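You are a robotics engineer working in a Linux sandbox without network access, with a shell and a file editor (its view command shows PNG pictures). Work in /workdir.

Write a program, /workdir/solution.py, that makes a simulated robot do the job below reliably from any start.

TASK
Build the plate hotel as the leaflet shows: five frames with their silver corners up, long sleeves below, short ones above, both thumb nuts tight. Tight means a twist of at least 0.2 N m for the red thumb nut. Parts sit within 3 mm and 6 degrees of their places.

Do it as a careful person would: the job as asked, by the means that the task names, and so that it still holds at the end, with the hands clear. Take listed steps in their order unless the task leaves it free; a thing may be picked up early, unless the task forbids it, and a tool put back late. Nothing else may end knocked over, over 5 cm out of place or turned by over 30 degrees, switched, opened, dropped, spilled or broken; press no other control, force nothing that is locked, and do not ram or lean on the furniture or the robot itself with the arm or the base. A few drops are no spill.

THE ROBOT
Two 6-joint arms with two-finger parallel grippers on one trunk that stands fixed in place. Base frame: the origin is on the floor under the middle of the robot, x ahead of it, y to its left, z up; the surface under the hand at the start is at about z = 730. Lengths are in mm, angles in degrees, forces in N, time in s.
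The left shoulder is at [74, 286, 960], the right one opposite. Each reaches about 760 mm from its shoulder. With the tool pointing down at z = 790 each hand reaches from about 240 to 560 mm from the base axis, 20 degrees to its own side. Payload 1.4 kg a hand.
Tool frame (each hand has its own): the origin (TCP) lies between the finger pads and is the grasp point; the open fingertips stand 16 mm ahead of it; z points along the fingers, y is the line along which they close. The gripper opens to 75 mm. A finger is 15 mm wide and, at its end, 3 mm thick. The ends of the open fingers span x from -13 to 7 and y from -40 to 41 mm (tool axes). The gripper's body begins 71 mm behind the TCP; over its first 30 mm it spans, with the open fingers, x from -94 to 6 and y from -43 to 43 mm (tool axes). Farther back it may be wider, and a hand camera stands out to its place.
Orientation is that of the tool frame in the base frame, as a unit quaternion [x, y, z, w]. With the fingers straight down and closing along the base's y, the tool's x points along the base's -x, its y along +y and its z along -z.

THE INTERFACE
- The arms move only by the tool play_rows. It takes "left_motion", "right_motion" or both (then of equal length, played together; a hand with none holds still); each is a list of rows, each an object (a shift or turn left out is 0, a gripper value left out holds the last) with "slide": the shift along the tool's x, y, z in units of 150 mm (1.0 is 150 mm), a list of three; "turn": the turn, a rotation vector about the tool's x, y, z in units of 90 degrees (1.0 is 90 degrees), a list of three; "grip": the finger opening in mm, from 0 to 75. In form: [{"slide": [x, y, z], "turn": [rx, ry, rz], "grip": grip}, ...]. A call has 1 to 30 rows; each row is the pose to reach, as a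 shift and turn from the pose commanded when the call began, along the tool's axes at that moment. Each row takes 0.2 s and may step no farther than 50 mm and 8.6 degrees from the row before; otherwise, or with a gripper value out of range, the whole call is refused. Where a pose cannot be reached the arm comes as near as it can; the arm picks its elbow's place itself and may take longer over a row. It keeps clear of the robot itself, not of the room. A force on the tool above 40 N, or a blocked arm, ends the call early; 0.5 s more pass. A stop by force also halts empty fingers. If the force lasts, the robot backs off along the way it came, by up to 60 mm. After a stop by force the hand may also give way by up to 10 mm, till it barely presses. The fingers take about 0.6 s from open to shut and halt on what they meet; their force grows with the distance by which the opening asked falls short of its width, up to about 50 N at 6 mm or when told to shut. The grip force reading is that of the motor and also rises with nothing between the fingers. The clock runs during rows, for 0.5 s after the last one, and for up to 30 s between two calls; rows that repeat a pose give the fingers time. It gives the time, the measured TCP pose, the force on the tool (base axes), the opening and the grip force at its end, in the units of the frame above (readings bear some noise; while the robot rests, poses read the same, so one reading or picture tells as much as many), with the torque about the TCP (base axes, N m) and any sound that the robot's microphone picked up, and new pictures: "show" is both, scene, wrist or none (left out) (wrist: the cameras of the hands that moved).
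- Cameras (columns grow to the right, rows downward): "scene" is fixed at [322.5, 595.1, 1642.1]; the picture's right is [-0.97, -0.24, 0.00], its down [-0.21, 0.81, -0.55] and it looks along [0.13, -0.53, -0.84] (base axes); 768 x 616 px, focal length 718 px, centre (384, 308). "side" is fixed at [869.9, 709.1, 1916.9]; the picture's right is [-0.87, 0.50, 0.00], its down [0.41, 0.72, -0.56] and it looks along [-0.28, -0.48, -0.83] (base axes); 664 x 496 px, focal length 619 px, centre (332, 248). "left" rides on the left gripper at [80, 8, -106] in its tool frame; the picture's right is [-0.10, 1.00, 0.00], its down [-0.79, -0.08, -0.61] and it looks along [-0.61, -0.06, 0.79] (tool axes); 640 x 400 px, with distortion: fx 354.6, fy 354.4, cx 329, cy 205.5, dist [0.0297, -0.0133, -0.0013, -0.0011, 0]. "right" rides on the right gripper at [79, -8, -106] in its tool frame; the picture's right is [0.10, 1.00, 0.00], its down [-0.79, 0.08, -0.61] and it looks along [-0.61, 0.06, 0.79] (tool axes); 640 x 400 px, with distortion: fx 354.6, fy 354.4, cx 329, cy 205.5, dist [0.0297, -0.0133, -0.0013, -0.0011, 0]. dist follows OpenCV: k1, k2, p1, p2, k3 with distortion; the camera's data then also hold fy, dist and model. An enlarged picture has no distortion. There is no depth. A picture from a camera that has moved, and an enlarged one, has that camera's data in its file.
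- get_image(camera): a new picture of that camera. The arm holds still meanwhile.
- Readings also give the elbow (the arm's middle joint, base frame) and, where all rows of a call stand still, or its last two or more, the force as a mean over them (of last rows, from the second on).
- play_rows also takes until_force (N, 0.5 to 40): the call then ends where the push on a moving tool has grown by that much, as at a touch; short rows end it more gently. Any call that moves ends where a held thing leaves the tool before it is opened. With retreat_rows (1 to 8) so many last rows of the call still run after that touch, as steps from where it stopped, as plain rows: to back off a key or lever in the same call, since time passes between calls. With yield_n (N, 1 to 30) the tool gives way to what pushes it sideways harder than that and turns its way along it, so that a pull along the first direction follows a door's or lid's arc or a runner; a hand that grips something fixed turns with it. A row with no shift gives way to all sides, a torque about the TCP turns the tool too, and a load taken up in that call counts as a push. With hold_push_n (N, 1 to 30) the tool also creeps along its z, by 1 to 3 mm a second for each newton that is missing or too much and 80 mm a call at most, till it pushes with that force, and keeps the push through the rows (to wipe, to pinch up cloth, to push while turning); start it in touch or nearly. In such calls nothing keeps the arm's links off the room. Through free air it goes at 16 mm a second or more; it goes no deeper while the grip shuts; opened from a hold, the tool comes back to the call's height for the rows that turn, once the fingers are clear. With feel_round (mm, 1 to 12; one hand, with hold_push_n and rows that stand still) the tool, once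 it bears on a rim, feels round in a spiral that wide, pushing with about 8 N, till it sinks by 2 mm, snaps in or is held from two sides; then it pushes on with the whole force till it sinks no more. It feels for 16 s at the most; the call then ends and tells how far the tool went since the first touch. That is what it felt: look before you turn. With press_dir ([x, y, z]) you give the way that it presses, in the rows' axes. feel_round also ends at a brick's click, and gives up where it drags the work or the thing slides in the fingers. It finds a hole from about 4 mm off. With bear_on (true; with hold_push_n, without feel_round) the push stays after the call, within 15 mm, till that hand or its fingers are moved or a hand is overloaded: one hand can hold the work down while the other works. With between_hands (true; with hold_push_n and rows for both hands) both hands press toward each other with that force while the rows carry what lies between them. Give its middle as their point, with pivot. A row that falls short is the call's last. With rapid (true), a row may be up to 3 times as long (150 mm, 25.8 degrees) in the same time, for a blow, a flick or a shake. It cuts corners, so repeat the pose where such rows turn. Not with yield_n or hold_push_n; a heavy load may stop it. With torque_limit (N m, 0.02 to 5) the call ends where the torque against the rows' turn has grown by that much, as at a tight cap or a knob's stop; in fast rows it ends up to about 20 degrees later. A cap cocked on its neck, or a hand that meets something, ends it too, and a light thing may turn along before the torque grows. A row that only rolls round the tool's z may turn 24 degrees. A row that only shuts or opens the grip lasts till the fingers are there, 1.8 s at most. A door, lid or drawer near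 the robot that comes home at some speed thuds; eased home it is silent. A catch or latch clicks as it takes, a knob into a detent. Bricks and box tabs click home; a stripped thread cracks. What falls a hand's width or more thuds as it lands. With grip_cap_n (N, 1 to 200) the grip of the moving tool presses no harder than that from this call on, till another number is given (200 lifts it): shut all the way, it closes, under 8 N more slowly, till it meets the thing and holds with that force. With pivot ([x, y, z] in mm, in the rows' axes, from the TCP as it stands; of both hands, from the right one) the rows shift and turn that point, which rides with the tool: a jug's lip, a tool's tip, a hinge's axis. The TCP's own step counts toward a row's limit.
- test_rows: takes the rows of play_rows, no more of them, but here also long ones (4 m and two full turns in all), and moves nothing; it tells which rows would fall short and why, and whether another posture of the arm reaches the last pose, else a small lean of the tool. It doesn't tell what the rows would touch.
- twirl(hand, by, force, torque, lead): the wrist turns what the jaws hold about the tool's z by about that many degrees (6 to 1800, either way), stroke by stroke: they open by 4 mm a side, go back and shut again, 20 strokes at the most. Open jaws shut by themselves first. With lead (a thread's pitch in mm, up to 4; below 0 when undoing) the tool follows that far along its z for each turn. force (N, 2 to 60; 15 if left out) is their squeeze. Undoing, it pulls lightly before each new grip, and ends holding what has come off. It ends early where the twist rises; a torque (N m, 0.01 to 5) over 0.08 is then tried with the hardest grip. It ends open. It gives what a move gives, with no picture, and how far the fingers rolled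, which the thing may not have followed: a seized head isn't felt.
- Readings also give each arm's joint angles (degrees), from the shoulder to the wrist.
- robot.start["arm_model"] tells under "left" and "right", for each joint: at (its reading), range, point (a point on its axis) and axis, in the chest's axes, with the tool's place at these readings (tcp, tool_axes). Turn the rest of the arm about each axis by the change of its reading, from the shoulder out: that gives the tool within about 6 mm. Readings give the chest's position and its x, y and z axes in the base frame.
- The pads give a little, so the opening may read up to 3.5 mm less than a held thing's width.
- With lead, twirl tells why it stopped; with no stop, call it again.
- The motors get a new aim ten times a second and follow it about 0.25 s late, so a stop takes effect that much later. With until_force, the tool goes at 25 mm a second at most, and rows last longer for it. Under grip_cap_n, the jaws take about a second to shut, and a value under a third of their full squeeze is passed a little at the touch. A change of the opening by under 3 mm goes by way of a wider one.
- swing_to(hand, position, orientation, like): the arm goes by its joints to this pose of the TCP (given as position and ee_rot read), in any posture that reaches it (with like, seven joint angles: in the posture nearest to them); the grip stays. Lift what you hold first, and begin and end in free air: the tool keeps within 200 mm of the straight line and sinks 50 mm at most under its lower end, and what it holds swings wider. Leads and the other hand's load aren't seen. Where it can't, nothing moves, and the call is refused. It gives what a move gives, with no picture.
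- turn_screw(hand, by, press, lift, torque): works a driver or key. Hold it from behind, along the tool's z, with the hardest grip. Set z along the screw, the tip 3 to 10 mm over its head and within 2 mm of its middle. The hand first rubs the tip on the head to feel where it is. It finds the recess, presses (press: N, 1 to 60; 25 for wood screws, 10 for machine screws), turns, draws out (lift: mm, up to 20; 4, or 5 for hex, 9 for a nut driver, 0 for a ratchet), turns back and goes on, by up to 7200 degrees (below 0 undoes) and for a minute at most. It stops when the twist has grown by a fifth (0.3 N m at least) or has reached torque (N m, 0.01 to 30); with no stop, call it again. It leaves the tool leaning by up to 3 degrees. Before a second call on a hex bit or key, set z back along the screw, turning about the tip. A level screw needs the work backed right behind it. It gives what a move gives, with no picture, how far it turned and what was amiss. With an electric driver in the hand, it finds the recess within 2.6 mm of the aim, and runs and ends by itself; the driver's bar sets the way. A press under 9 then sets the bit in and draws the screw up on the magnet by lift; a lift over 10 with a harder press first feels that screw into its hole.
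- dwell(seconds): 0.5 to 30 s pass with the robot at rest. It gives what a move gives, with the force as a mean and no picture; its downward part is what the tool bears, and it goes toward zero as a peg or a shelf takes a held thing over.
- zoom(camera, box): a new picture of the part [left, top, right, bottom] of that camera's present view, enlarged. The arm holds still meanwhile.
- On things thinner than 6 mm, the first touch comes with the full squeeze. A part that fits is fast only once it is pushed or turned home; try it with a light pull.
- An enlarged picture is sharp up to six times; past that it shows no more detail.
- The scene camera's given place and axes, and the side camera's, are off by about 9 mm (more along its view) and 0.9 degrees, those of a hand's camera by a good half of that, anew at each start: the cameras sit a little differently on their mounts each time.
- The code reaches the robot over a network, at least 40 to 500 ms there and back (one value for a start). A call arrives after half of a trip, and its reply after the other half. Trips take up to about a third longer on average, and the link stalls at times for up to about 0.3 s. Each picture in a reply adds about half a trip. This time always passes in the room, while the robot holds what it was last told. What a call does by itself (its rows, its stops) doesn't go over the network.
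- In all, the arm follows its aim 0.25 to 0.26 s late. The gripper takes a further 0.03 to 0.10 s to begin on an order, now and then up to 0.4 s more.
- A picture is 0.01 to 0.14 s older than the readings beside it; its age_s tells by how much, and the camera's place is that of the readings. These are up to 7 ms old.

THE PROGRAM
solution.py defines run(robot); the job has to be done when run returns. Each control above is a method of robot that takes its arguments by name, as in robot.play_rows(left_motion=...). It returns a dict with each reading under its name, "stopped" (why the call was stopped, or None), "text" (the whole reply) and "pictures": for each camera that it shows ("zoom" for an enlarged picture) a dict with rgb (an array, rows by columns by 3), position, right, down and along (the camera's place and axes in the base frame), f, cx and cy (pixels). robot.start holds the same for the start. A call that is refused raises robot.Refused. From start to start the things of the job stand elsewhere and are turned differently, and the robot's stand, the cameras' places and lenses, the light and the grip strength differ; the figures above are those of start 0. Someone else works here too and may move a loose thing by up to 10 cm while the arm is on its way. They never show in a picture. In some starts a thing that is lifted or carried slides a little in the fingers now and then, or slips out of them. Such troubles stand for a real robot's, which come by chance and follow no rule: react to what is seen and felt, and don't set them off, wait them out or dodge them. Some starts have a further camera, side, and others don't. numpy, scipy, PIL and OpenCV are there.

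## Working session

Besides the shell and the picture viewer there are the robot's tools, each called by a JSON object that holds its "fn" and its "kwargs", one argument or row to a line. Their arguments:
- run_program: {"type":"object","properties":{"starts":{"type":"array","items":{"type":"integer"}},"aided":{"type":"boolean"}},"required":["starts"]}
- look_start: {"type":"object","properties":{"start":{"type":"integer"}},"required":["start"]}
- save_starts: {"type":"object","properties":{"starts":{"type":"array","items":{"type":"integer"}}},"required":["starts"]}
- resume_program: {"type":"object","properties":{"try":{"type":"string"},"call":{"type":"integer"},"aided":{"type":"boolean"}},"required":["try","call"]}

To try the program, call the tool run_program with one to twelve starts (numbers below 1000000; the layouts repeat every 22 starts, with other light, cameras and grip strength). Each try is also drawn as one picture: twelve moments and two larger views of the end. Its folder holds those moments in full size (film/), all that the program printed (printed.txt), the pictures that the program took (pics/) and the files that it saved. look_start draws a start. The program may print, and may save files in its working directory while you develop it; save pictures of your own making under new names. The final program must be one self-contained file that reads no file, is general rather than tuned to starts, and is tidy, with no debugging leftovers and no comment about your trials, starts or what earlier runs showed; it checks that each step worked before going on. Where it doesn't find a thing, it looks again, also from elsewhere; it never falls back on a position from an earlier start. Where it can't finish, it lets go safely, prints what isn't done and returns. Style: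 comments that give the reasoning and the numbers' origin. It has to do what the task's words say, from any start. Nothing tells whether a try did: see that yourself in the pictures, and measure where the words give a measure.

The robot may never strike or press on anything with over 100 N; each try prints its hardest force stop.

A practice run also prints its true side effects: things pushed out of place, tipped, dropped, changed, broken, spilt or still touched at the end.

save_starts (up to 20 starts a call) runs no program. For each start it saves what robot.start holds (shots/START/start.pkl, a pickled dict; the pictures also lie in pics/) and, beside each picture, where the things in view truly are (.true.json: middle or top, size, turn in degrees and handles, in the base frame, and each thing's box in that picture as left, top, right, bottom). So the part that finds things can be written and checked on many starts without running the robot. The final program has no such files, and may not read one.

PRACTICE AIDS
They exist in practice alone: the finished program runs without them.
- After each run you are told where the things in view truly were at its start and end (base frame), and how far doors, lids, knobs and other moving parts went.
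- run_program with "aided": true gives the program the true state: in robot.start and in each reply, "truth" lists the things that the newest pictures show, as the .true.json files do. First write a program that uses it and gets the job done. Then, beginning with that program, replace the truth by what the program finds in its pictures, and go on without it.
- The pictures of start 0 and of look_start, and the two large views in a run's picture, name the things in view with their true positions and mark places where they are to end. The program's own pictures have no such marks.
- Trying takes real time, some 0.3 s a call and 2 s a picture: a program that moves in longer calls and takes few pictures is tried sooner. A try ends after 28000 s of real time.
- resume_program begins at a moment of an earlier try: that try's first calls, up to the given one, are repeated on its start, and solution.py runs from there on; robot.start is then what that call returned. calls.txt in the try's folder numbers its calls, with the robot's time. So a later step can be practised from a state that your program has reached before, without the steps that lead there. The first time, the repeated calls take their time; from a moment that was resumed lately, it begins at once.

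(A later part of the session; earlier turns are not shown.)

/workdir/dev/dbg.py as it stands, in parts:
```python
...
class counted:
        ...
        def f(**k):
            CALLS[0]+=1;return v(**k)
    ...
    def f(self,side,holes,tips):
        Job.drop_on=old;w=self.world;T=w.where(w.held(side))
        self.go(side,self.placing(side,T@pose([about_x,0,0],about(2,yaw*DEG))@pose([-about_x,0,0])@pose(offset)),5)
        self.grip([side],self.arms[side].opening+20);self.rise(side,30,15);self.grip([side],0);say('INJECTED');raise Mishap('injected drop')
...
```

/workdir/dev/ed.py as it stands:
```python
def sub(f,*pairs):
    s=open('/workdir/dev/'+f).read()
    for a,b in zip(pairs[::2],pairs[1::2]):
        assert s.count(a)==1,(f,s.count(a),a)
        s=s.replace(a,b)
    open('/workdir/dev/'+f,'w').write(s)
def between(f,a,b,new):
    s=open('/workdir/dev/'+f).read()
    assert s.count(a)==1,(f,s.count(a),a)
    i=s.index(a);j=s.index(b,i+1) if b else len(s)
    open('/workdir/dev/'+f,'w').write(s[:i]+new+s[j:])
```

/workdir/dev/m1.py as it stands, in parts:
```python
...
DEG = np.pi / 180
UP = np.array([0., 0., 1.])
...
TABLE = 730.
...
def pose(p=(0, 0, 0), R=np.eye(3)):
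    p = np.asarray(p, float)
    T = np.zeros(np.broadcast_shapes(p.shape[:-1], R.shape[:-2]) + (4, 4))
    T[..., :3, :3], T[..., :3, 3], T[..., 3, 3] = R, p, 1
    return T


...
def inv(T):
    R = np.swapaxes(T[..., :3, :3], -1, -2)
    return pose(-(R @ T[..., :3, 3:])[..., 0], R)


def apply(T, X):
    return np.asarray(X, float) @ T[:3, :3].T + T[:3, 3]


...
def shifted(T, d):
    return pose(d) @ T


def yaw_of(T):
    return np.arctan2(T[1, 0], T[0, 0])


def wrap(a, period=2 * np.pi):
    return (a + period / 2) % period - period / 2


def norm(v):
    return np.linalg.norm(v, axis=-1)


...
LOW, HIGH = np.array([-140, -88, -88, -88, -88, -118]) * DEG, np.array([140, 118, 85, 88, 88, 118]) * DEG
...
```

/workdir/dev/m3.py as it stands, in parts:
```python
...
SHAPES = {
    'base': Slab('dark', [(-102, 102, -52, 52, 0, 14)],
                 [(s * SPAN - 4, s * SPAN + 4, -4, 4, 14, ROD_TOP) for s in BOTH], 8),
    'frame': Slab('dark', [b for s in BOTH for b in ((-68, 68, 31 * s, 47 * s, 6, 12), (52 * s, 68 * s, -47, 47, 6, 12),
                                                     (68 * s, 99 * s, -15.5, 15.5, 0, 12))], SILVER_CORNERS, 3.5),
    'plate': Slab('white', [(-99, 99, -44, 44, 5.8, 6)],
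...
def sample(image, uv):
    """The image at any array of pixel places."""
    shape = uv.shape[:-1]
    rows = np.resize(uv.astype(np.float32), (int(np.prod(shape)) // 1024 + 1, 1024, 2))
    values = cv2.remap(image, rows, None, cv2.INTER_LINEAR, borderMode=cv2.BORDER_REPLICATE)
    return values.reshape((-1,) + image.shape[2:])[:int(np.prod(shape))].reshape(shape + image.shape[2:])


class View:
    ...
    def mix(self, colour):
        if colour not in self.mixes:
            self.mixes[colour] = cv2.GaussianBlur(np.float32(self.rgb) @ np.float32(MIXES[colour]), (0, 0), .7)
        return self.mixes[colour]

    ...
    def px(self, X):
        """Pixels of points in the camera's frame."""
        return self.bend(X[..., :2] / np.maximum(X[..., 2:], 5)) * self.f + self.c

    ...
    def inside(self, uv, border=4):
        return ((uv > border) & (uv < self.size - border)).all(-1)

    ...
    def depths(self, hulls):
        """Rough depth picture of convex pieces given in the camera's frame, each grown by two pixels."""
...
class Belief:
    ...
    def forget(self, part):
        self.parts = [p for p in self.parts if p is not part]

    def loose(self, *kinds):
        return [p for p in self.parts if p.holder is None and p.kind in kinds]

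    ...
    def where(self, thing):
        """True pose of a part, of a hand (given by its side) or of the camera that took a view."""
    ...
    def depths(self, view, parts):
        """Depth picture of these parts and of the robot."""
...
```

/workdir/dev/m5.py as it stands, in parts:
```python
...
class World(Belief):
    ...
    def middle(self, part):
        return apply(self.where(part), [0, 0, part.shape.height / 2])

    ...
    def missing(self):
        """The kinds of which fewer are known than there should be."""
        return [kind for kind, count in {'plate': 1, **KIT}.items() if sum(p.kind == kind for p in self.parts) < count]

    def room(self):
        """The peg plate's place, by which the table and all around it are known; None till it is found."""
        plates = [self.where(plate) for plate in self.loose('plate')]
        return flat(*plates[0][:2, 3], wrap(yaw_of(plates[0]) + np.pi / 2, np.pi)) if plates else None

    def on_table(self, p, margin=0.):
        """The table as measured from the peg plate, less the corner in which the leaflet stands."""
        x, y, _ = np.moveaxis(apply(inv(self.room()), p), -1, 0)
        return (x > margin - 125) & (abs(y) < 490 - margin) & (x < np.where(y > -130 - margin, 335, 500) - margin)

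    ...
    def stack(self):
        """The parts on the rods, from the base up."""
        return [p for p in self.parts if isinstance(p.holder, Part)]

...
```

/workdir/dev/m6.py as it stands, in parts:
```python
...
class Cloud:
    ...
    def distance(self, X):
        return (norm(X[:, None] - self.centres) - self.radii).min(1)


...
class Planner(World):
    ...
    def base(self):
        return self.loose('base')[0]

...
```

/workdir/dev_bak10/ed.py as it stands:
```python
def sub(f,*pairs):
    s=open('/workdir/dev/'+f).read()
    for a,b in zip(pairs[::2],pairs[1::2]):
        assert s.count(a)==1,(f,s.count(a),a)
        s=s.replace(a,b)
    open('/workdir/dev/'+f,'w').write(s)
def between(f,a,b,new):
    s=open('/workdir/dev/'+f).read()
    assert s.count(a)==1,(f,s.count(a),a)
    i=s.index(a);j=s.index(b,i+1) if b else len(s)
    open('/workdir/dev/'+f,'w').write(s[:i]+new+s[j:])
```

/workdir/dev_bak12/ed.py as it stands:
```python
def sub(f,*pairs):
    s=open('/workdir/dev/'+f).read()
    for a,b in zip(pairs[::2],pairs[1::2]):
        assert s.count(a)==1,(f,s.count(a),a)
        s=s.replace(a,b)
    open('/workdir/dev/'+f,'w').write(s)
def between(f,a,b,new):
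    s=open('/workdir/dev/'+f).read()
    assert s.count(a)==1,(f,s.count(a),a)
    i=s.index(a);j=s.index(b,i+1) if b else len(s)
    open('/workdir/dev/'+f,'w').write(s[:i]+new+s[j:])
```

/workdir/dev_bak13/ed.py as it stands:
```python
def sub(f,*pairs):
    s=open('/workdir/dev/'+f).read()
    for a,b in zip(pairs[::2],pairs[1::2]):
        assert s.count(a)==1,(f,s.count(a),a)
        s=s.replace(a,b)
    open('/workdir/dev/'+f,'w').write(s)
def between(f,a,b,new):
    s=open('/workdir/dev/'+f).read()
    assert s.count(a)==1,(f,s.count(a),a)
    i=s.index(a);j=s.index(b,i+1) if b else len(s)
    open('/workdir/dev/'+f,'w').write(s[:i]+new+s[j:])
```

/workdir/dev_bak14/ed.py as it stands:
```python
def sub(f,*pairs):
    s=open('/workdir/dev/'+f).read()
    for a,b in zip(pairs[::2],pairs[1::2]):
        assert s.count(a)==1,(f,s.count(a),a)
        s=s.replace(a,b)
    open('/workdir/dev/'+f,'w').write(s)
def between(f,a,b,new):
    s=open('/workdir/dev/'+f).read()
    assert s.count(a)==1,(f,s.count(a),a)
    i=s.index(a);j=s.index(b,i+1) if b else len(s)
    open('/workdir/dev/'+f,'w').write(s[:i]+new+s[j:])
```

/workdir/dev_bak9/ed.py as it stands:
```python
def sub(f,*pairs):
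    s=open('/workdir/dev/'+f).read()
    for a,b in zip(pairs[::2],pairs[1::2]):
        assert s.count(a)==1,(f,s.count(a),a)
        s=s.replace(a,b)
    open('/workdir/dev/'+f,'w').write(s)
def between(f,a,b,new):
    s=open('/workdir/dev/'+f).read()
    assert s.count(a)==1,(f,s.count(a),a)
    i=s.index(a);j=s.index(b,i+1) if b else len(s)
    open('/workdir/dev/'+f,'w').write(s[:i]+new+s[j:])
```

View /tmp/m.png

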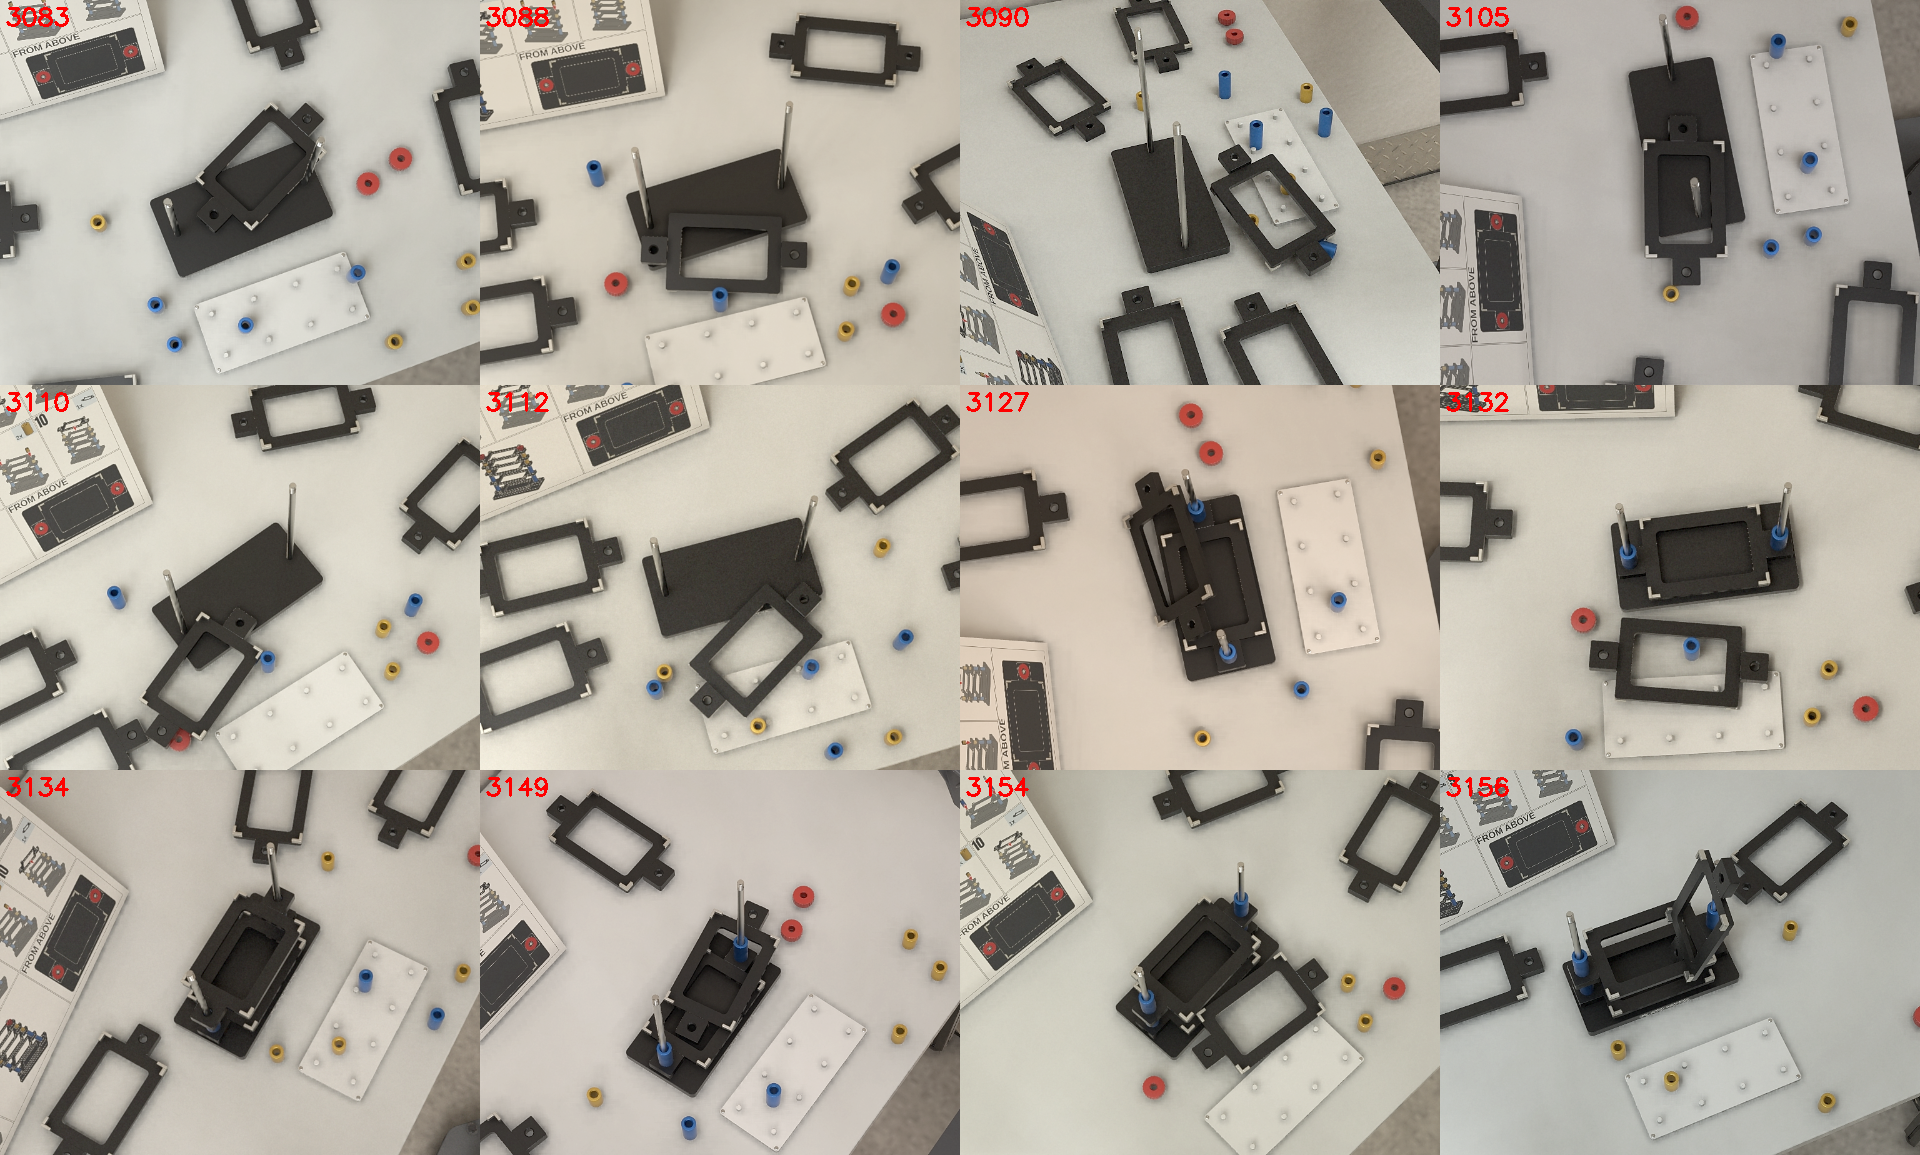

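```bash
cd /workdir/dev; export OMP_NUM_THREADS=1; cat > s2.py <<'E'
from st import *
import glob
def load(name):
    fell,shots=pickle.load(open('/workdir/runs/036_start%s/shots.pkl'%name,'rb'))
    for n,v,w,t in shots:
        for p in w.parts: p.shape=SHAPES[p.kind]
    tr=[x for s in shots for x in s[3] if x['name']=='plate frame' and (x['tilt']>1 and x['centre'][2]!=805)]
    return fell,shots,tr[-1] if tr else None
NAMES_=sorted(f.split('start')[1][:4] for f in glob.glob('/workdir/runs/036_start*/shots.pkl'))
if __name__=='__main__':
  print(LOW/DEG,HIGH/DEG)
  for name in NAMES_:
    fell,shots,t=load(name)
    if t is None: continue
    print(name,t['centre'],t['yaw'],t['tilt'])
    for n,v,w,_ in shots:
        L=[p for p in w.loose('frame') if norm(w.middle(p)-t['centre'])<90]
        print('   ',n,w.where(v)[:3,3].round(),w.missing(),[(apply(w.where(p),[0,0,9])-t['centre'],round(wrap(yaw_of(w.where(p))/DEG-t['yaw'],180),1),round(np.arccos(w.where(p)[2,2])/DEG,1)) for p in L])
E
python3 s2.py; sed -n 60,138p m1.py
```

```text
[-140.  -88.  -88.  -88.  -88. -118.] [140. 118.  85.  88.  88. 118.]
3083 [535.0, -107.0, 750.0] -63.0 3
    scene [ 306.   17. 1830.] ['frame'] []
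    scenezoom [ 306.   17. 1830.] ['frame'] []
    side [ 163.  605. 1552.] ['frame'] []
    sidezoom [ 163.  605. 1552.] ['frame'] []
    left [ 341.  266. 1095.] ['frame'] []
    left [496. 279. 884.] ['frame'] []
    left [412. 238. 956.] ['frame'] []
    left [422. 203. 865.] ['frame'] []
    right [ 355. -260. 1101.] ['frame'] []
    right [ 413. -407.  896.] ['frame'] []
    right [ 503. -419.  899.] ['frame'] []
    right [ 436. -325. 1034.] ['frame'] []
3088 [526.0, 13.0, 748.0] -106.0 170
    scene [ 113.  106. 1810.] ['frame'] []
    scenezoom [ 113.  106. 1810.] ['frame'] []
    side [ 436.  771. 1441.] ['frame'] []
    sidezoom [ 436.  771. 1441.] ['frame'] []
    left [ 341.  264. 1099.] ['frame'] []
    left [484. 330. 890.] ['frame'] []
    left [398. 295. 890.] ['frame'] []
    left [576. 278. 870.] ['frame'] []
    right [ 338. -269. 1099.] ['frame'] []
    right [ 488. -359.  884.] ['frame'] []
    right [ 401. -325.  885.] ['frame'] []
    right [ 579. -304.  867.] ['frame'] []
3090 [456.0, 71.0, 759.0] -76.0 172
    scene [ 696.  649. 1477.] ['frame'] []
    scenezoom [ 696.  649. 1477.] ['frame'] []
    side [ 307.  180. 1813.] ['short'] [(array([  0.93,   6.17, -11.28]), 1.7, 2.7)]
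    sidezoom [ 307.  180. 1813.] ['short'] [(array([  0.93,   6.17, -11.28]), 1.7, 2.7)]
    left [ 348.  263. 1100.] ['short'] [(array([ 0.2 ,  6.22, -1.31]), 0.8, 7.8)]
    left [448. 382. 895.] ['short'] [(array([-0.08,  6.29,  0.08]), 0.7, 7.7)]
    left [538. 392. 896.] ['long', 'short'] [(array([-0.56,  6.74,  0.22]), 0.8, 7.7)]
    left [471. 292. 928.] ['long', 'short'] [(array([-0.68,  7.1 ,  0.26]), 0.7, 7.8)]
    right [ 342. -259. 1105.] ['long'] [(array([-0.62,  7.12,  0.21]), 0.7, 7.7)]
    right [ 442. -305.  894.] ['long'] [(array([-0.38,  7.23,  0.24]), 0.8, 7.7)]
    right [ 535. -315.  896.] ['long'] [(array([-0.22,  7.34,  0.22]), 0.8, 7.8)]
    right [ 355. -268.  895.] ['long'] [(array([-0.23,  7.15,  0.19]), 0.8, 7.8)]
3105 [506.0, -1.0, 758.0] -97.0 12
    side [ 135.  704. 1382.] ['frame'] []
    sidezoom [ 135.  704. 1382.] ['frame'] []
    scene [ 492.  185. 1812.] ['frame'] []
    scenezoom [ 492.  185. 1812.] ['frame'] []
    left [ 343.  266. 1108.] ['frame'] []
    left [505. 351. 896.] ['frame'] []
    left [412. 339. 896.] ['frame'] []
    left [443. 221. 858.] ['frame'] []
    right [ 347. -257. 1100.] ['frame'] []
    right [ 500. -353.  895.] ['frame'] []
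    right [ 412. -340.  894.] ['frame'] []
    right [ 329. -307.  895.] ['frame'] []
3110 [519.0, 105.0, 754.0] -67.0 2
    scene [ 224.  184. 1819.] ['frame'] []
    scenezoom [ 224.  184. 1819.] ['frame'] []
    side [ 642.  816. 1900.] ['frame'] []
    sidezoom [ 642.  816. 1900.] ['frame'] []
    left [ 354.  255. 1095.] ['frame'] []
    left [488. 310. 895.] ['frame'] []
    left [407. 278. 895.] ['frame'] []
    left [580. 320. 896.] ['frame'] []
    right [ 341. -270. 1108.] ['frame'] []
    right [ 488. -369.  895.] ['frame', 'nut'] []
    right [ 400. -335.  896.] ['frame', 'nut'] []
    right [ 584. -312.  878.] ['frame', 'nut'] []
3112 [470.0, -4.0, 749.0] -60.0 177
    scene [ 271.  102. 1804.] [] [(array([ 2.07,  6.94, -3.2 ]), 0.5, 3.4)]
    scenezoom [ 271.  102. 1804.] [] [(array([ 2.07,  6.94, -3.2 ]), 0.5, 3.4)]
    side [ 377.  818. 1873.] [] [(array([1.35, 7.25, 0.68]), 0.5, 3.7)]
    sidezoom [ 377.  818. 1873.] [] [(array([1.35, 7.25, 0.68]), 0.5, 3.7)]
    left [ 344.  263. 1104.] [] [(array([1.14, 7.49, 0.22]), 0.7, 3.2)]
    left [465. 368. 896.] [] [(array([1.08, 7.55, 0.69]), 0.7, 3.3)]
    left [555. 315. 875.] [] [(array([0.76, 8.03, 0.68]), 0.7, 3.3)]
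    left [378. 332. 895.] [] [(array([0.75, 8.06, 0.67]), 0.7, 3.3)]
    right [ 355. -252. 1089.] [] [(array([0.74, 7.99, 0.59]), 0.7, 3.3)]
    right [ 467. -302.  890.] [] [(array([1.07, 8.19, 0.68]), 0.8, 3.3)]
    right [ 555. -313.  891.] [] [(array([1.37, 8.41, 0.66]), 0.9, 3.3)]
    right [ 384. -268.  890.] [] [(array([1.33, 8.25, 0.69]), 0.9, 3.3)]
3127 [537.0, -106.0, 769.0] -81.0 43
    side [ 295.  667. 1499.] ['frame'] []
    sidezoom [ 295.  667. 1499.] ['frame'] []
    scene [ 464.  197. 2179.] ['frame'] []
    scenezoom [ 464.  197. 2179.] ['frame'] []
    left [ 343.  273. 1095.] ['frame'] []
    left [506. 281. 884.] ['frame'] []
    left [423. 242. 955.] ['frame'] []
    left [328. 236. 885.] ['frame'] []
    right [ 347. -264. 1100.] ['frame'] []
    right [ 409. -415.  895.] ['frame'] []
    right [ 499. -428.  894.] ['frame'] []
    right [ 428. -333. 1035.] ['frame'] []
3132 [467.0, 42.0, 746.0] -97.0 175
    scene [ 146.   26. 2189.] [] [(array([ -5.95, -11.6 ,  -0.72]), -1.8, 3.9)]
    scenezoom [ 146.   26. 2189.] [] [(array([ -5.95, -11.6 ,  -0.72]), -1.8, 3.9)]
    side [  28. 1046. 1545.] [] [(array([ -6.43, -11.68,   0.75]), -1.3, 5.2)]
    sidezoom [  28. 1046. 1545.] [] [(array([ -6.43, -11.68,   0.75]), -1.3, 5.2)]
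    left [ 346.  264. 1103.] [] [(array([ -6.48, -11.76,   0.73]), -1.3, 5.3)]
    left [453. 362. 893.] [] [(array([ -6.13, -12.09,   0.44]), -1.1, 5.6)]
    left [546. 373. 894.] [] [(array([ -6.07, -12.08,   0.74]), -1.3, 5.6)]
    left [476. 273. 929.] [] [(array([ -6.17, -12.09,   0.75]), -1.4, 5.6)]
    right [ 352. -264. 1091.] [] [(array([ -6.16, -12.18,   0.7 ]), -1.4, 5.6)]
    right [ 456. -314.  888.] [] [(array([ -6.44, -12.43,   0.62]), -1.5, 5.6)]
    right [ 545. -326.  888.] [] [(array([ -6.73, -12.81,   0.62]), -1.5, 5.6)]
    right [ 372. -280.  887.] [] [(array([ -6.73, -12.73,   0.64]), -1.5, 5.6)]
3149 [504.0, -118.0, 764.0] -81.0 4
    scene [ 117.  377. 2096.] ['frame'] []
    scenezoom [ 117.  377. 2096.] ['frame'] []
    side [ 644.  732. 1920.] ['frame'] []
    sidezoom [ 644.  732. 1920.] ['frame'] []
    left [ 337.  262. 1106.] ['frame'] []
    left [491. 235. 893.] ['frame'] []
    left [398. 221. 892.] ['frame', 'nut'] []
    left [312. 185. 893.] ['frame', 'nut'] []
    right [ 348. -261. 1101.] ['frame', 'nut'] []
    right [ 408. -463.  895.] ['frame'] []
    right [ 499. -445.  968.] ['frame'] []
    right [ 497. -410.  875.] ['frame'] []
3154 [498.0, -14.0, 750.0] -96.0 11
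    side [ 711.  953. 1749.] ['frame'] []
    sidezoom [ 711.  953. 1749.] ['frame'] []
    scene [ 197.  308. 2154.] ['frame'] []
    scenezoom [ 197.  308. 2154.] ['frame'] []
    left [ 344.  269. 1108.] ['frame'] []
    left [490. 335. 895.] ['frame'] []
    left [401. 301. 893.] ['frame'] []
    left [581. 278. 873.] ['frame'] []
    right [ 353. -262. 1102.] ['frame'] []
    right [ 492. -355.  893.] ['frame'] []
    right [ 406. -319.  894.] ['frame'] []
    right [ 582. -296.  871.] ['frame'] []
3156 [548.0, -59.0, 874.0] -107.0 74
    scene [ 100.  157. 1757.] ['frame'] []
    scenezoom [ 100.  157. 1757.] ['frame'] []
    side [ 819.  623. 1938.] ['frame'] []
    sidezoom [ 819.  623. 1938.] ['frame'] []
    left [ 342.  270. 1109.] ['frame'] []
    left [453. 327. 894.] ['frame'] []
    left [547. 339. 897.] ['frame'] []
    left [288. 235. 895.] ['frame'] []
    right [ 344. -257. 1092.] ['frame'] []
    right [ 452. -360.  888.] ['frame'] []
    right [ 541. -372.  887.] ['frame'] []
    right [ 476. -271.  921.] ['frame'] []


def shifted(T, d):
    return pose(d) @ T


def yaw_of(T):
    return np.arctan2(T[1, 0], T[0, 0])


def wrap(a, period=2 * np.pi):
    return (a + period / 2) % period - period / 2


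def norm(v):
    return np.linalg.norm(v, axis=-1)


def blend(A, B, n):
    """n poses on the straight way from A (left out) to B."""
    d = untwist(inv(A) @ B)
    return np.array([A @ twist(d * k / n) for k in range(1, n + 1)])


def tool(p, azimuth, tilt, roll=0.):
    """Tool pose at p that points `tilt` off straight down, toward `azimuth`."""
    return pose(p, about(2, azimuth) @ about(1, -tilt) @ np.diag([-1., 1, -1]) @ about(2, roll))


# ---------------------------------------------------------------- arms

# Link lengths as robot.start["arm_model"] gives them.  The joints are counted alike on both
# arms here, from the posture with the upper arm upright and forearm and hand level.
SIGN = {'left': 1, 'right': -1}
SHOULDER, UPPER, FOREARM, WRIST, HAND = 20., 264., np.array([245.1, 0, 60.1]), 74., np.array([44., 0, 166.4])
STRAIGHT = -np.arctan2(FOREARM[0], FOREARM[2])
LINK_TO_TOOL = np.array([[0, 0, 1], [0, 1, 0], [-1, 0, 0.]])
# The joints' ranges, from the same model; the first joint's is cut to fit both arms.
LOW, HIGH = np.array([-140, -88, -88, -88, -88, -118]) * DEG, np.array([140, 118, 85, 88, 88, 118]) * DEG


def root(side):
    """The point on the first joint's upright axis at the height of the shoulder."""
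    return np.array([60., 300. * SIGN[side], 960.])


def chain(side, q):
    """Tool pose, and the place and axis of each joint, for any array of joint angles."""
    R0 = about(2, q[..., 0])
    R1 = R0 @ about(1, q[..., 1])
    R2 = R1 @ about(1, q[..., 2])
    R3 = R2 @ about(1, q[..., 3])
    R = R3 @ about(2, -q[..., 4]) @ about(0, q[..., 5]) @ LINK_TO_TOOL
    shoulder = root(side) + SHOULDER * R0[..., 0]
    elbow = shoulder + UPPER * R1[..., 2]
    knuckle = elbow + R2 @ FOREARM
    wrist = knuckle + WRIST * R3[..., 0]
    places = np.stack([0 * wrist + root(side), shoulder, elbow, knuckle, wrist, wrist], -2)
    axes = np.stack([R0[..., 2], R0[..., 1], R0[..., 1], R0[..., 1], -R3[..., 2], R[..., 2]], -2)
    return pose(wrist + R @ HAND, R), places, axes


def fk(side, q):
    return chain(side, q)[0]


def ik(side, T):
    """Joint angles for any array of tool poses, and the room (mm) left at full stretch."""
    w = T[..., :3, 3] - T[..., :3, :3] @ HAND - root(side)
    q0 = np.arctan2(w[..., 1], w[..., 0])
    M = about(2, -q0) @ T[..., :3, :3] @ LINK_TO_TOOL.T
    pitch = np.arctan2(-M[..., 2, 0], M[..., 0, 0])
    r = np.hypot(w[..., 0], w[..., 1]) - SHOULDER - WRIST * np.cos(pitch)
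    z = w[..., 2] + WRIST * np.sin(pitch)
    d, fore = np.hypot(r, z), norm(FOREARM)
    q1 = np.arctan2(r, z) - np.arccos(np.clip((d * d + UPPER ** 2 - fore ** 2) / (2 * d * UPPER), -1, 1))
    q2 = STRAIGHT + np.arccos(np.clip((d * d - UPPER ** 2 - fore ** 2) / (2 * UPPER * fore), -1, 1))
    q = [q0, q1, q2, pitch - q1 - q2, -np.arcsin(np.clip(M[..., 1, 0], -1, 1)), np.arctan2(-M[..., 1, 2], M[..., 1, 1])]
    return np.stack(q, -1), UPPER + fore - d
```

```bash
cd /workdir/dev; export OMP_NUM_THREADS=1; cat > s3.py <<'E'
from s2 import *
import time
from scipy.ndimage import gaussian_filter
class Traces:
    STEP=4.
    def __init__(self,place):
        axes=[np.arange(a,b,self.STEP) for a,b in ((-240,240),(-240,240),(-4,290))]
        self.grid=np.stack(np.meshgrid(*axes,indexing='ij'),-1)+[*place[:2],TABLE]
        self.votes=np.zeros(self.grid.shape[:3],np.float32)
    def add(self,w,view):
        X=apply(inv(w.where(view)),self.grid);uv=view.px(X)
        level=view.mix('dark');table=np.percentile(level[np.isinf(w.depths(view,[]))],70)
        dark=np.clip((.7-level/table)/.25,0,1)
        known=np.isfinite(w.depths(view,[p for p in w.parts if p.kind!='plate']))
        robot=np.isfinite(w.depths(view,[]))
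        ev=np.where(known,0,3*dark-2)
        self.ev=ev
        self.votes+=sample(np.float32(ev),uv)*view.inside(uv)*(X[...,2]>50)
    def best(self,w,seed=0):
        rng=np.random.default_rng(seed)
        V=self.votes.copy()
        V[:,:,0]=V.min()
        for p in w.parts:
            if p.kind in('base','frame'):
                V[p.shape.distance(apply(inv(w.where(p)),self.grid))==0]=V.min()
        B=SHAPES['frame'].boxes[~SHAPES['frame'].trim]
        X=np.stack(np.meshgrid(np.arange(-96,97,6.),np.arange(-42,43,6.),[0.]),-1).reshape(-1,3)
        X=X[SHAPES['frame'].distance(X+[0,0,9])==0]
        top=np.array(V.shape)-1
        def score(V,p,R):
            i=np.clip(((X@R.transpose(0,2,1)+p[:,None]-self.grid[0,0,0])/self.STEP).round().astype(int),0,top)
            return V[i[...,0],i[...,1],i[...,2]].mean(1)
        n=3000
        hot=self.grid.reshape(-1,3)[np.argsort(-V.ravel())[:3000]]
        R=Rotation.random(n,rng).as_matrix()
        p=hot[rng.integers(len(hot),size=n)]-(R@X[rng.integers(len(X),size=n),:,None])[...,0]
        for reach in np.geomspace(25,1,12):
            U=gaussian_filter(V.clip(-2*0-3,None),reach/self.STEP/3)
            s=score(U,p,R)
            for _ in range(8):
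                p2=p+rng.normal(size=(n,3))*reach/2;R2=R@Rotation.from_rotvec(rng.normal(size=(n,3))*reach/[60,140,140]).as_matrix()
                s2=score(U,p2,R2);b=s2>s
                p[b],R[b],s[b]=p2[b],R2[b],s2[b]
            n=int(n*.7);k=np.argsort(-s)[:n];p,R,s=p[k],R[k],s[k]
        return pose(p[0],R[0])@pose(-9*UP),s[0]
def err(T,t):
    return apply(T,[0,0,9])-t['centre'],round(wrap(yaw_of(T)/DEG-t['yaw'],180),1),round(np.arccos(abs(T[2,2]))/DEG-min(t['tilt'],180-t['tilt']),1)
if __name__=='__main__':
  ims=[]
  for name in NAMES_:
    fell,shots,t=load(name)
    if t is None: continue
    t0=time.time();H=Traces(fell)
    for n,v,w,_ in shots:
        for p in w.loose('frame'):
            if norm(w.middle(p)-t['centre'])<40: w.forget(p)
    use=[s for i,s in enumerate(shots) if s[0]=='scenezoom' or i in(4,5,8,9)]
    row=[]
    for n,v,w,_ in use:
        H.add(w,v);row.append(cv2.resize(np.uint8((H.ev+2)*80),(300,190)))
    t1=time.time()
    out=[H.best(w,s) for s in range(3)]
    b=[x for s in shots for x in s[3] if x['name']=='hotel base'][-1]
    print(name,t['tilt'],'base off',(w.where(w.base())[:2,3]-b['centre'][:2]),'%.1f %.1f'%(t1-t0,(time.time()-t1)/3),[(err(T,t),round(float(s),2)) for T,s in out],flush=True)
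    ims.append(np.hstack(row))
  cv2.imwrite('/tmp/m.png',np.vstack(ims))
E
rm -f /tmp/m.png; python3 s3.py
```

```text
3083 3 base off [-6.72 -6.64] 0.5 4.2 [((array([254.5 , 123.49,  20.27]), 66.2, 35.0), 4.12), ((array([252.22, 126.65,  20.55]), 65.1, 31.7), 4.09), ((array([247.34, 126.85,  22.77]), 63.6, 28.0), 4.11)]
3088 170 base off [ -7.07 -13.8 ] 0.5 4.2 [((array([314.37,  97.66,  12.23]), -64.9, 16.0), 3.48), ((array([318.26,  97.94,   9.49]), -64.1, 16.8), 3.48), ((array([332.62,  96.85,   8.  ]), -72.1, 22.0), 3.48)]
3090 172 base off [1.04 8.28] 0.4 4.0 [((array([419.84, -23.45,  19.34]), 84.5, 23.3), 4.61), ((array([440.27, -26.56,  12.75]), 75.8, 22.5), 4.72), ((array([398.23, -22.13,  12.61]), 75.6, 20.7), 4.56)]
3105 12 base off [-6.98 -7.62] 0.4 3.8 [((array([322.49,  48.17,  -0.78]), -82.8, 12.4), 4.78), ((array([292.03,  42.81,  -3.05]), -82.9, 14.6), 4.82), ((array([297.76,  45.55,  -3.08]), -86.1, 17.1), 4.8)]
3110 2 base off [ -7.48 -15.6 ] 0.4 3.9 [((array([329.99,  12.71,   5.91]), 74.3, 16.7), 3.28), ((array([330.19,  -8.32,  -0.2 ]), 76.2, 20.5), 3.29), ((array([330.11,  -8.14,  -0.25]), 75.9, 19.0), 3.29)]
3112 177 base off [1.08 9.12] 0.4 3.9 [((array([401.37,  52.46,  18.93]), 60.8, 42.9), 5.0), ((array([402.94,  52.02,  18.8 ]), 60.6, 42.8), 5.0), ((array([403.75,  51.87,  18.57]), 59.5, 42.1), 5.0)]
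3127 43 base off [-6.65 -8.04] 0.4 3.7 [((array([251.76, 138.26,  12.02]), 81.1, -35.3), 4.3), ((array([256.87, 133.09,  -3.48]), 81.1, -11.5), 4.31), ((array([254.09, 138.51,   2.79]), 83.4, -23.1), 4.28)]
3132 175 base off [ -7.34 -16.14] 0.5 3.9 [((array([ -4.9 , -12.8 ,  -0.68]), -0.6, 3.4), 4.76), ((array([ -5.61, -13.35,  -0.75]), -0.1, 1.9), 4.75), ((array([ -4.88, -12.59,  -1.15]), 0.0, 3.1), 4.76)]
3149 4 base off [-5.33 -7.28] 0.4 3.7 [((array([352.15, 156.76,   0.14]), 82.8, 42.7), 4.0), ((array([327.65, 159.22,  -0.15]), 81.8, 42.8), 4.0), ((array([309.05, 157.01,  -0.54]), 82.1, 42.2), 4.0)]
3154 11 base off [ -8.31 -16.59] 0.4 3.9 [((array([ -7.61, -17.  ,  -2.54]), -1.3, 7.9), 3.38), ((array([ -6.91, -21.3 , -19.93]), -2.5, -9.9), 3.41), ((array([ -8.7 , -16.59,  -2.94]), -1.8, 8.9), 3.4)]
3156 74 base off [0.02 6.39] 0.4 3.7 [((array([ 302.83,  105.91, -103.06]), -72.8, -18.3), 4.88), ((array([ 312.61,  106.94, -102.59]), -72.7, -18.7), 4.84), ((array([ 301.45,  105.56, -102.46]), -73.0, -18.2), 4.85)]
```

View /tmp/m.png

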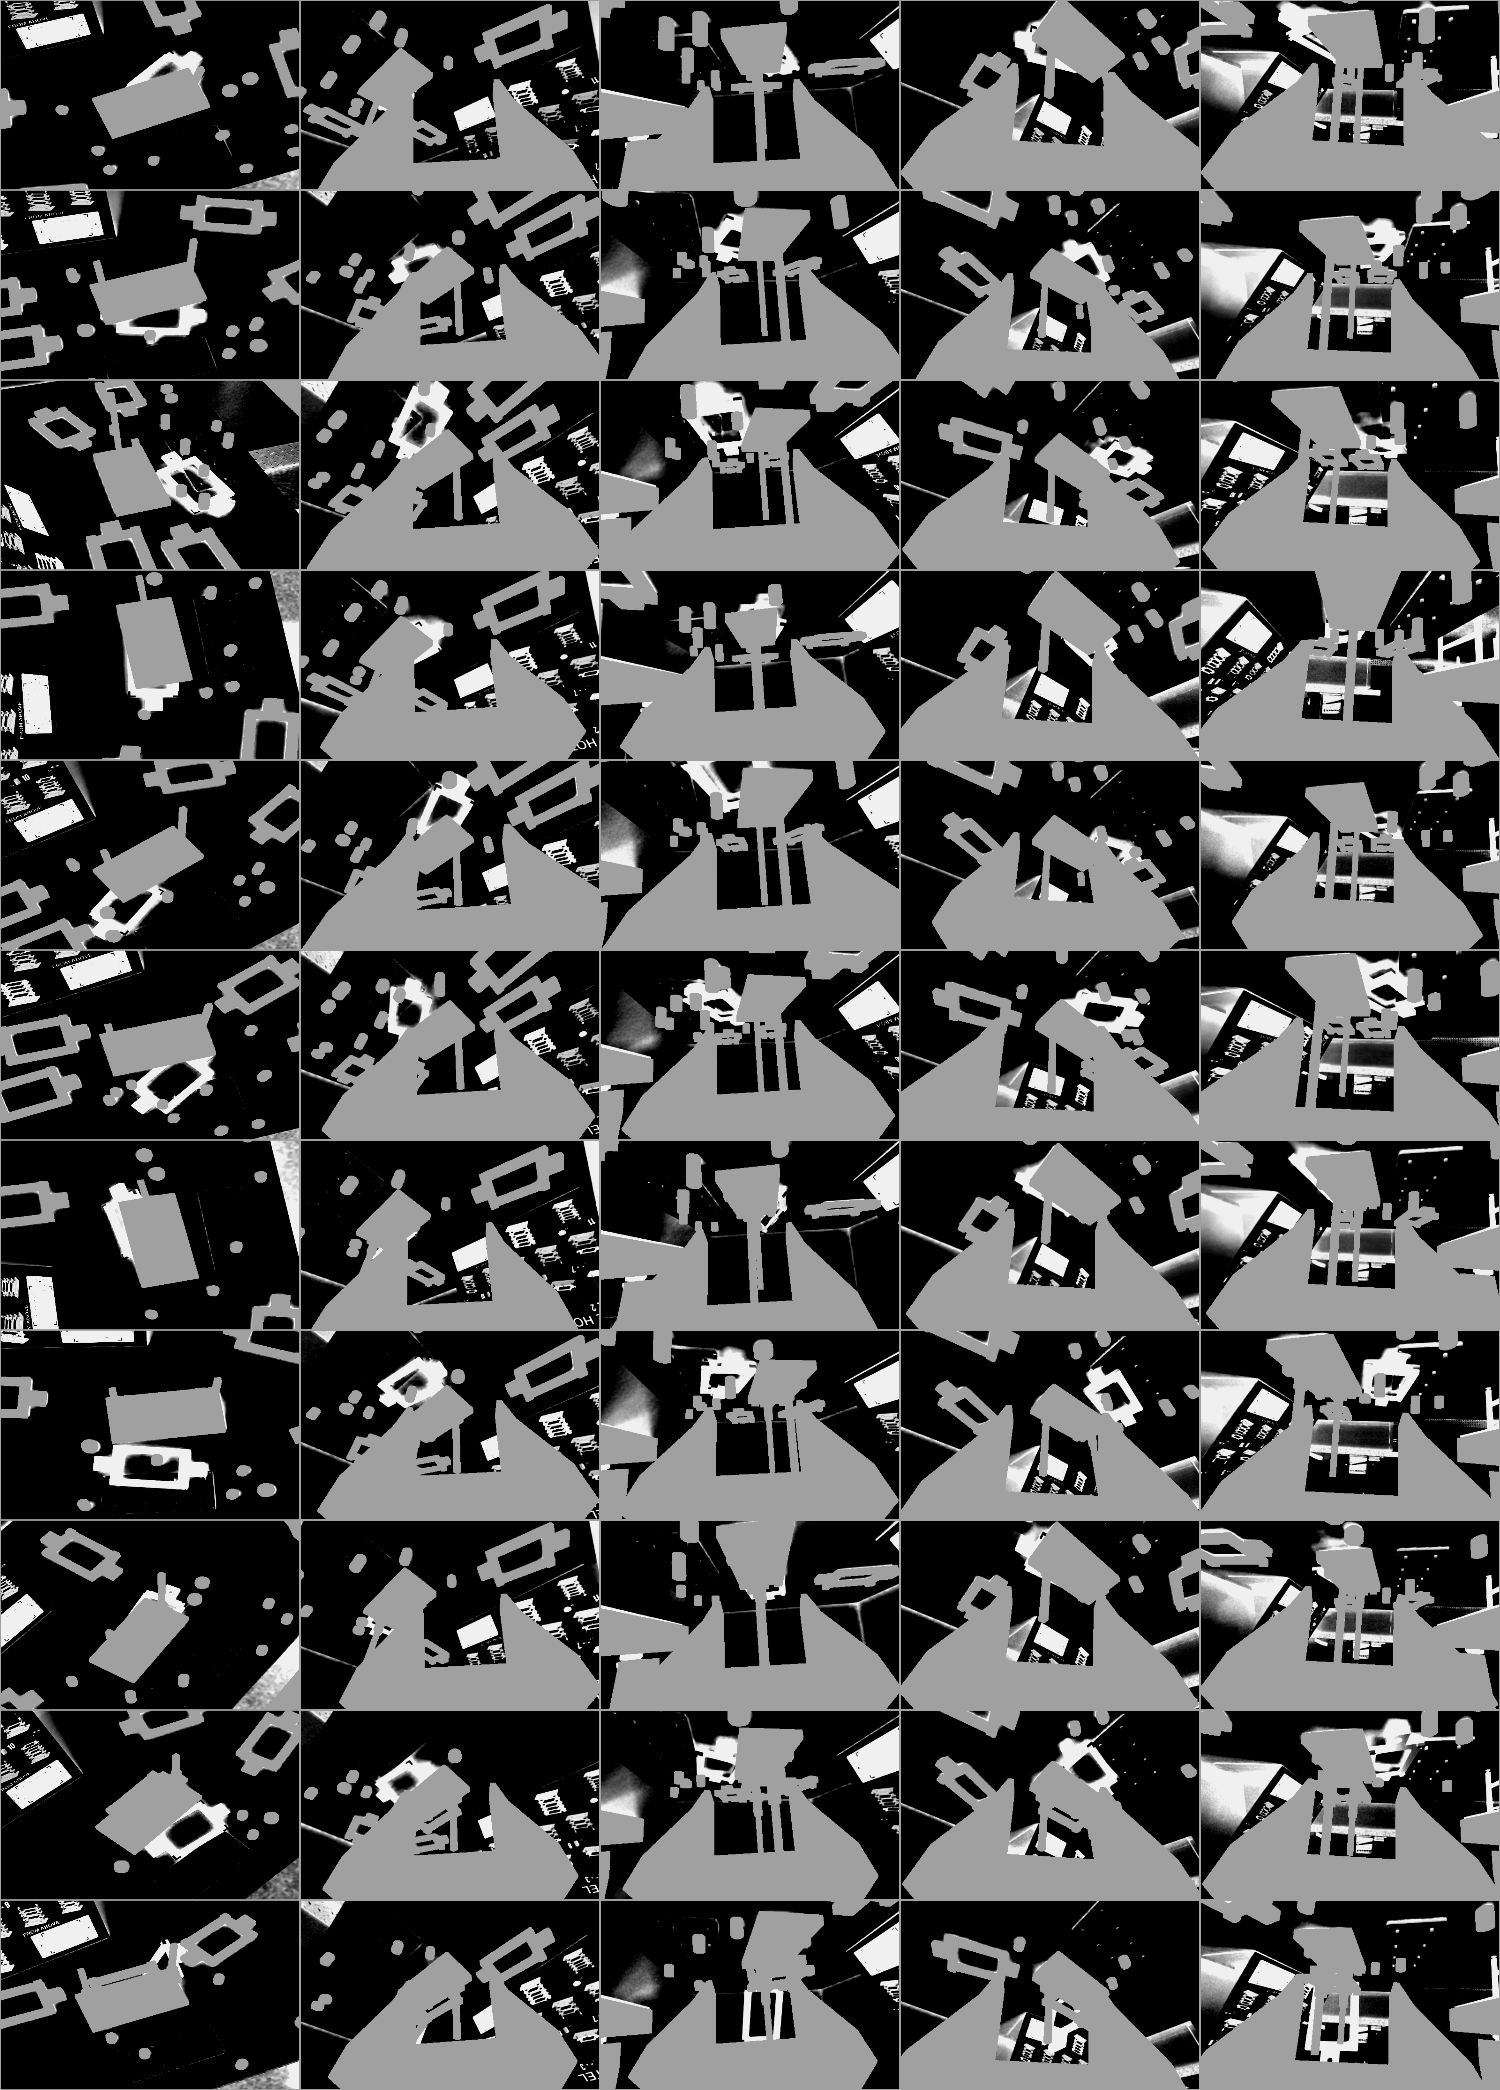

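```bash
cd /workdir/dev; export OMP_NUM_THREADS=1; python3 - <<'E'
from ed import *
sub('s3.py',"""        V[:,:,0]=V.min()
""","""        V[:,:,0]=V[:,:,-1]=V[0]=V[-1]=V[:,0]=V[:,-1]=V.min()
        V[~w.on_table(self.grid,-10)]=V.min()
        V[apply(inv(w.room()),self.grid)[...,0]>290]=V.min()
""","(.7-level/table)/.25","(.6-level/table)/.2","range(3)]","range(2)]","/3),[(","/2),[(","n=3000\n","n=1500\n",
"[(err(T,t),round(float(s),2)) for T,s in out]","[(err(shifted(T,np.r_[b['centre'][:2]-w.where(w.base())[:2,3],0]),t),round(float(s),2)) for T,s in out]","'base off',(w.where(w.base())[:2,3]-b['centre'][:2]),","")
E
python3 s3.py
```

```text
3083 3 0.5 3.8 [((array([-0.13, -5.31,  3.64]), 1.1, 6.9), 1.67), ((array([ 0.34, -5.42,  2.66]), 1.3, 6.1), 1.64)]
3088 170 0.5 3.6 [((array([0.11, 0.5 , 0.14]), 0.3, 9.6), 2.46), ((array([-1.59,  1.47, -0.08]), 0.6, 2.4), 2.45)]
3090 172 0.5 3.7 [((array([ 1.23, -2.91, -0.68]), 0.3, 0.6), 3.98), ((array([ 1.3 , -0.6 , -0.39]), -0.8, 1.4), 3.99)]
3105 12 0.5 3.8 [((array([0.39, 0.06, 5.73]), -1.6, -2.8), 1.53), ((array([2.19, 0.18, 2.08]), 0.1, -2.4), 1.52)]
3110 2 0.5 3.6 [((array([ 4.06,  1.99, -0.54]), -1.6, 0.1), 1.9), ((array([ 3.38,  0.8 , -2.2 ]), -2.1, 1.7), 1.9)]
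3112 177 0.5 3.5 [((array([-2.84, -2.45,  0.19]), -0.6, 1.2), 3.25), ((array([-1.28, -2.13, -0.94]), 0.4, -0.8), 3.24)]
3127 43 0.5 3.6 [((array([-0.07, -0.91, -3.85]), -1.6, 0.6), 1.68), ((array([-1.32, -3.25, -0.9 ]), -0.2, 0.6), 1.67)]
3132 175 0.5 3.6 [((array([ 1.44,  3.76, -0.09]), -1.6, 0.1), 4.75), ((array([2.8 , 3.27, 0.43]), -1.3, 1.7), 4.75)]
3149 4 0.4 3.6 [((array([-4.05,  2.12,  3.5 ]), 0.4, -0.5), 1.08), ((array([0.53, 1.81, 4.06]), -4.4, 2.4), 1.08)]
3154 11 0.4 3.4 [((array([ 0.13, -0.16, -2.79]), -1.7, 10.0), 3.12), ((array([ 0.5 ,  0.65, -3.81]), -2.3, 8.5), 3.02)]
3156 74 0.4 3.4 [((array([ 2.7 , -2.13, -0.39]), 1.4, 0.5), 1.58), ((array([3.02, 1.34, 0.31]), 1.8, -3.7), 1.55)]
```

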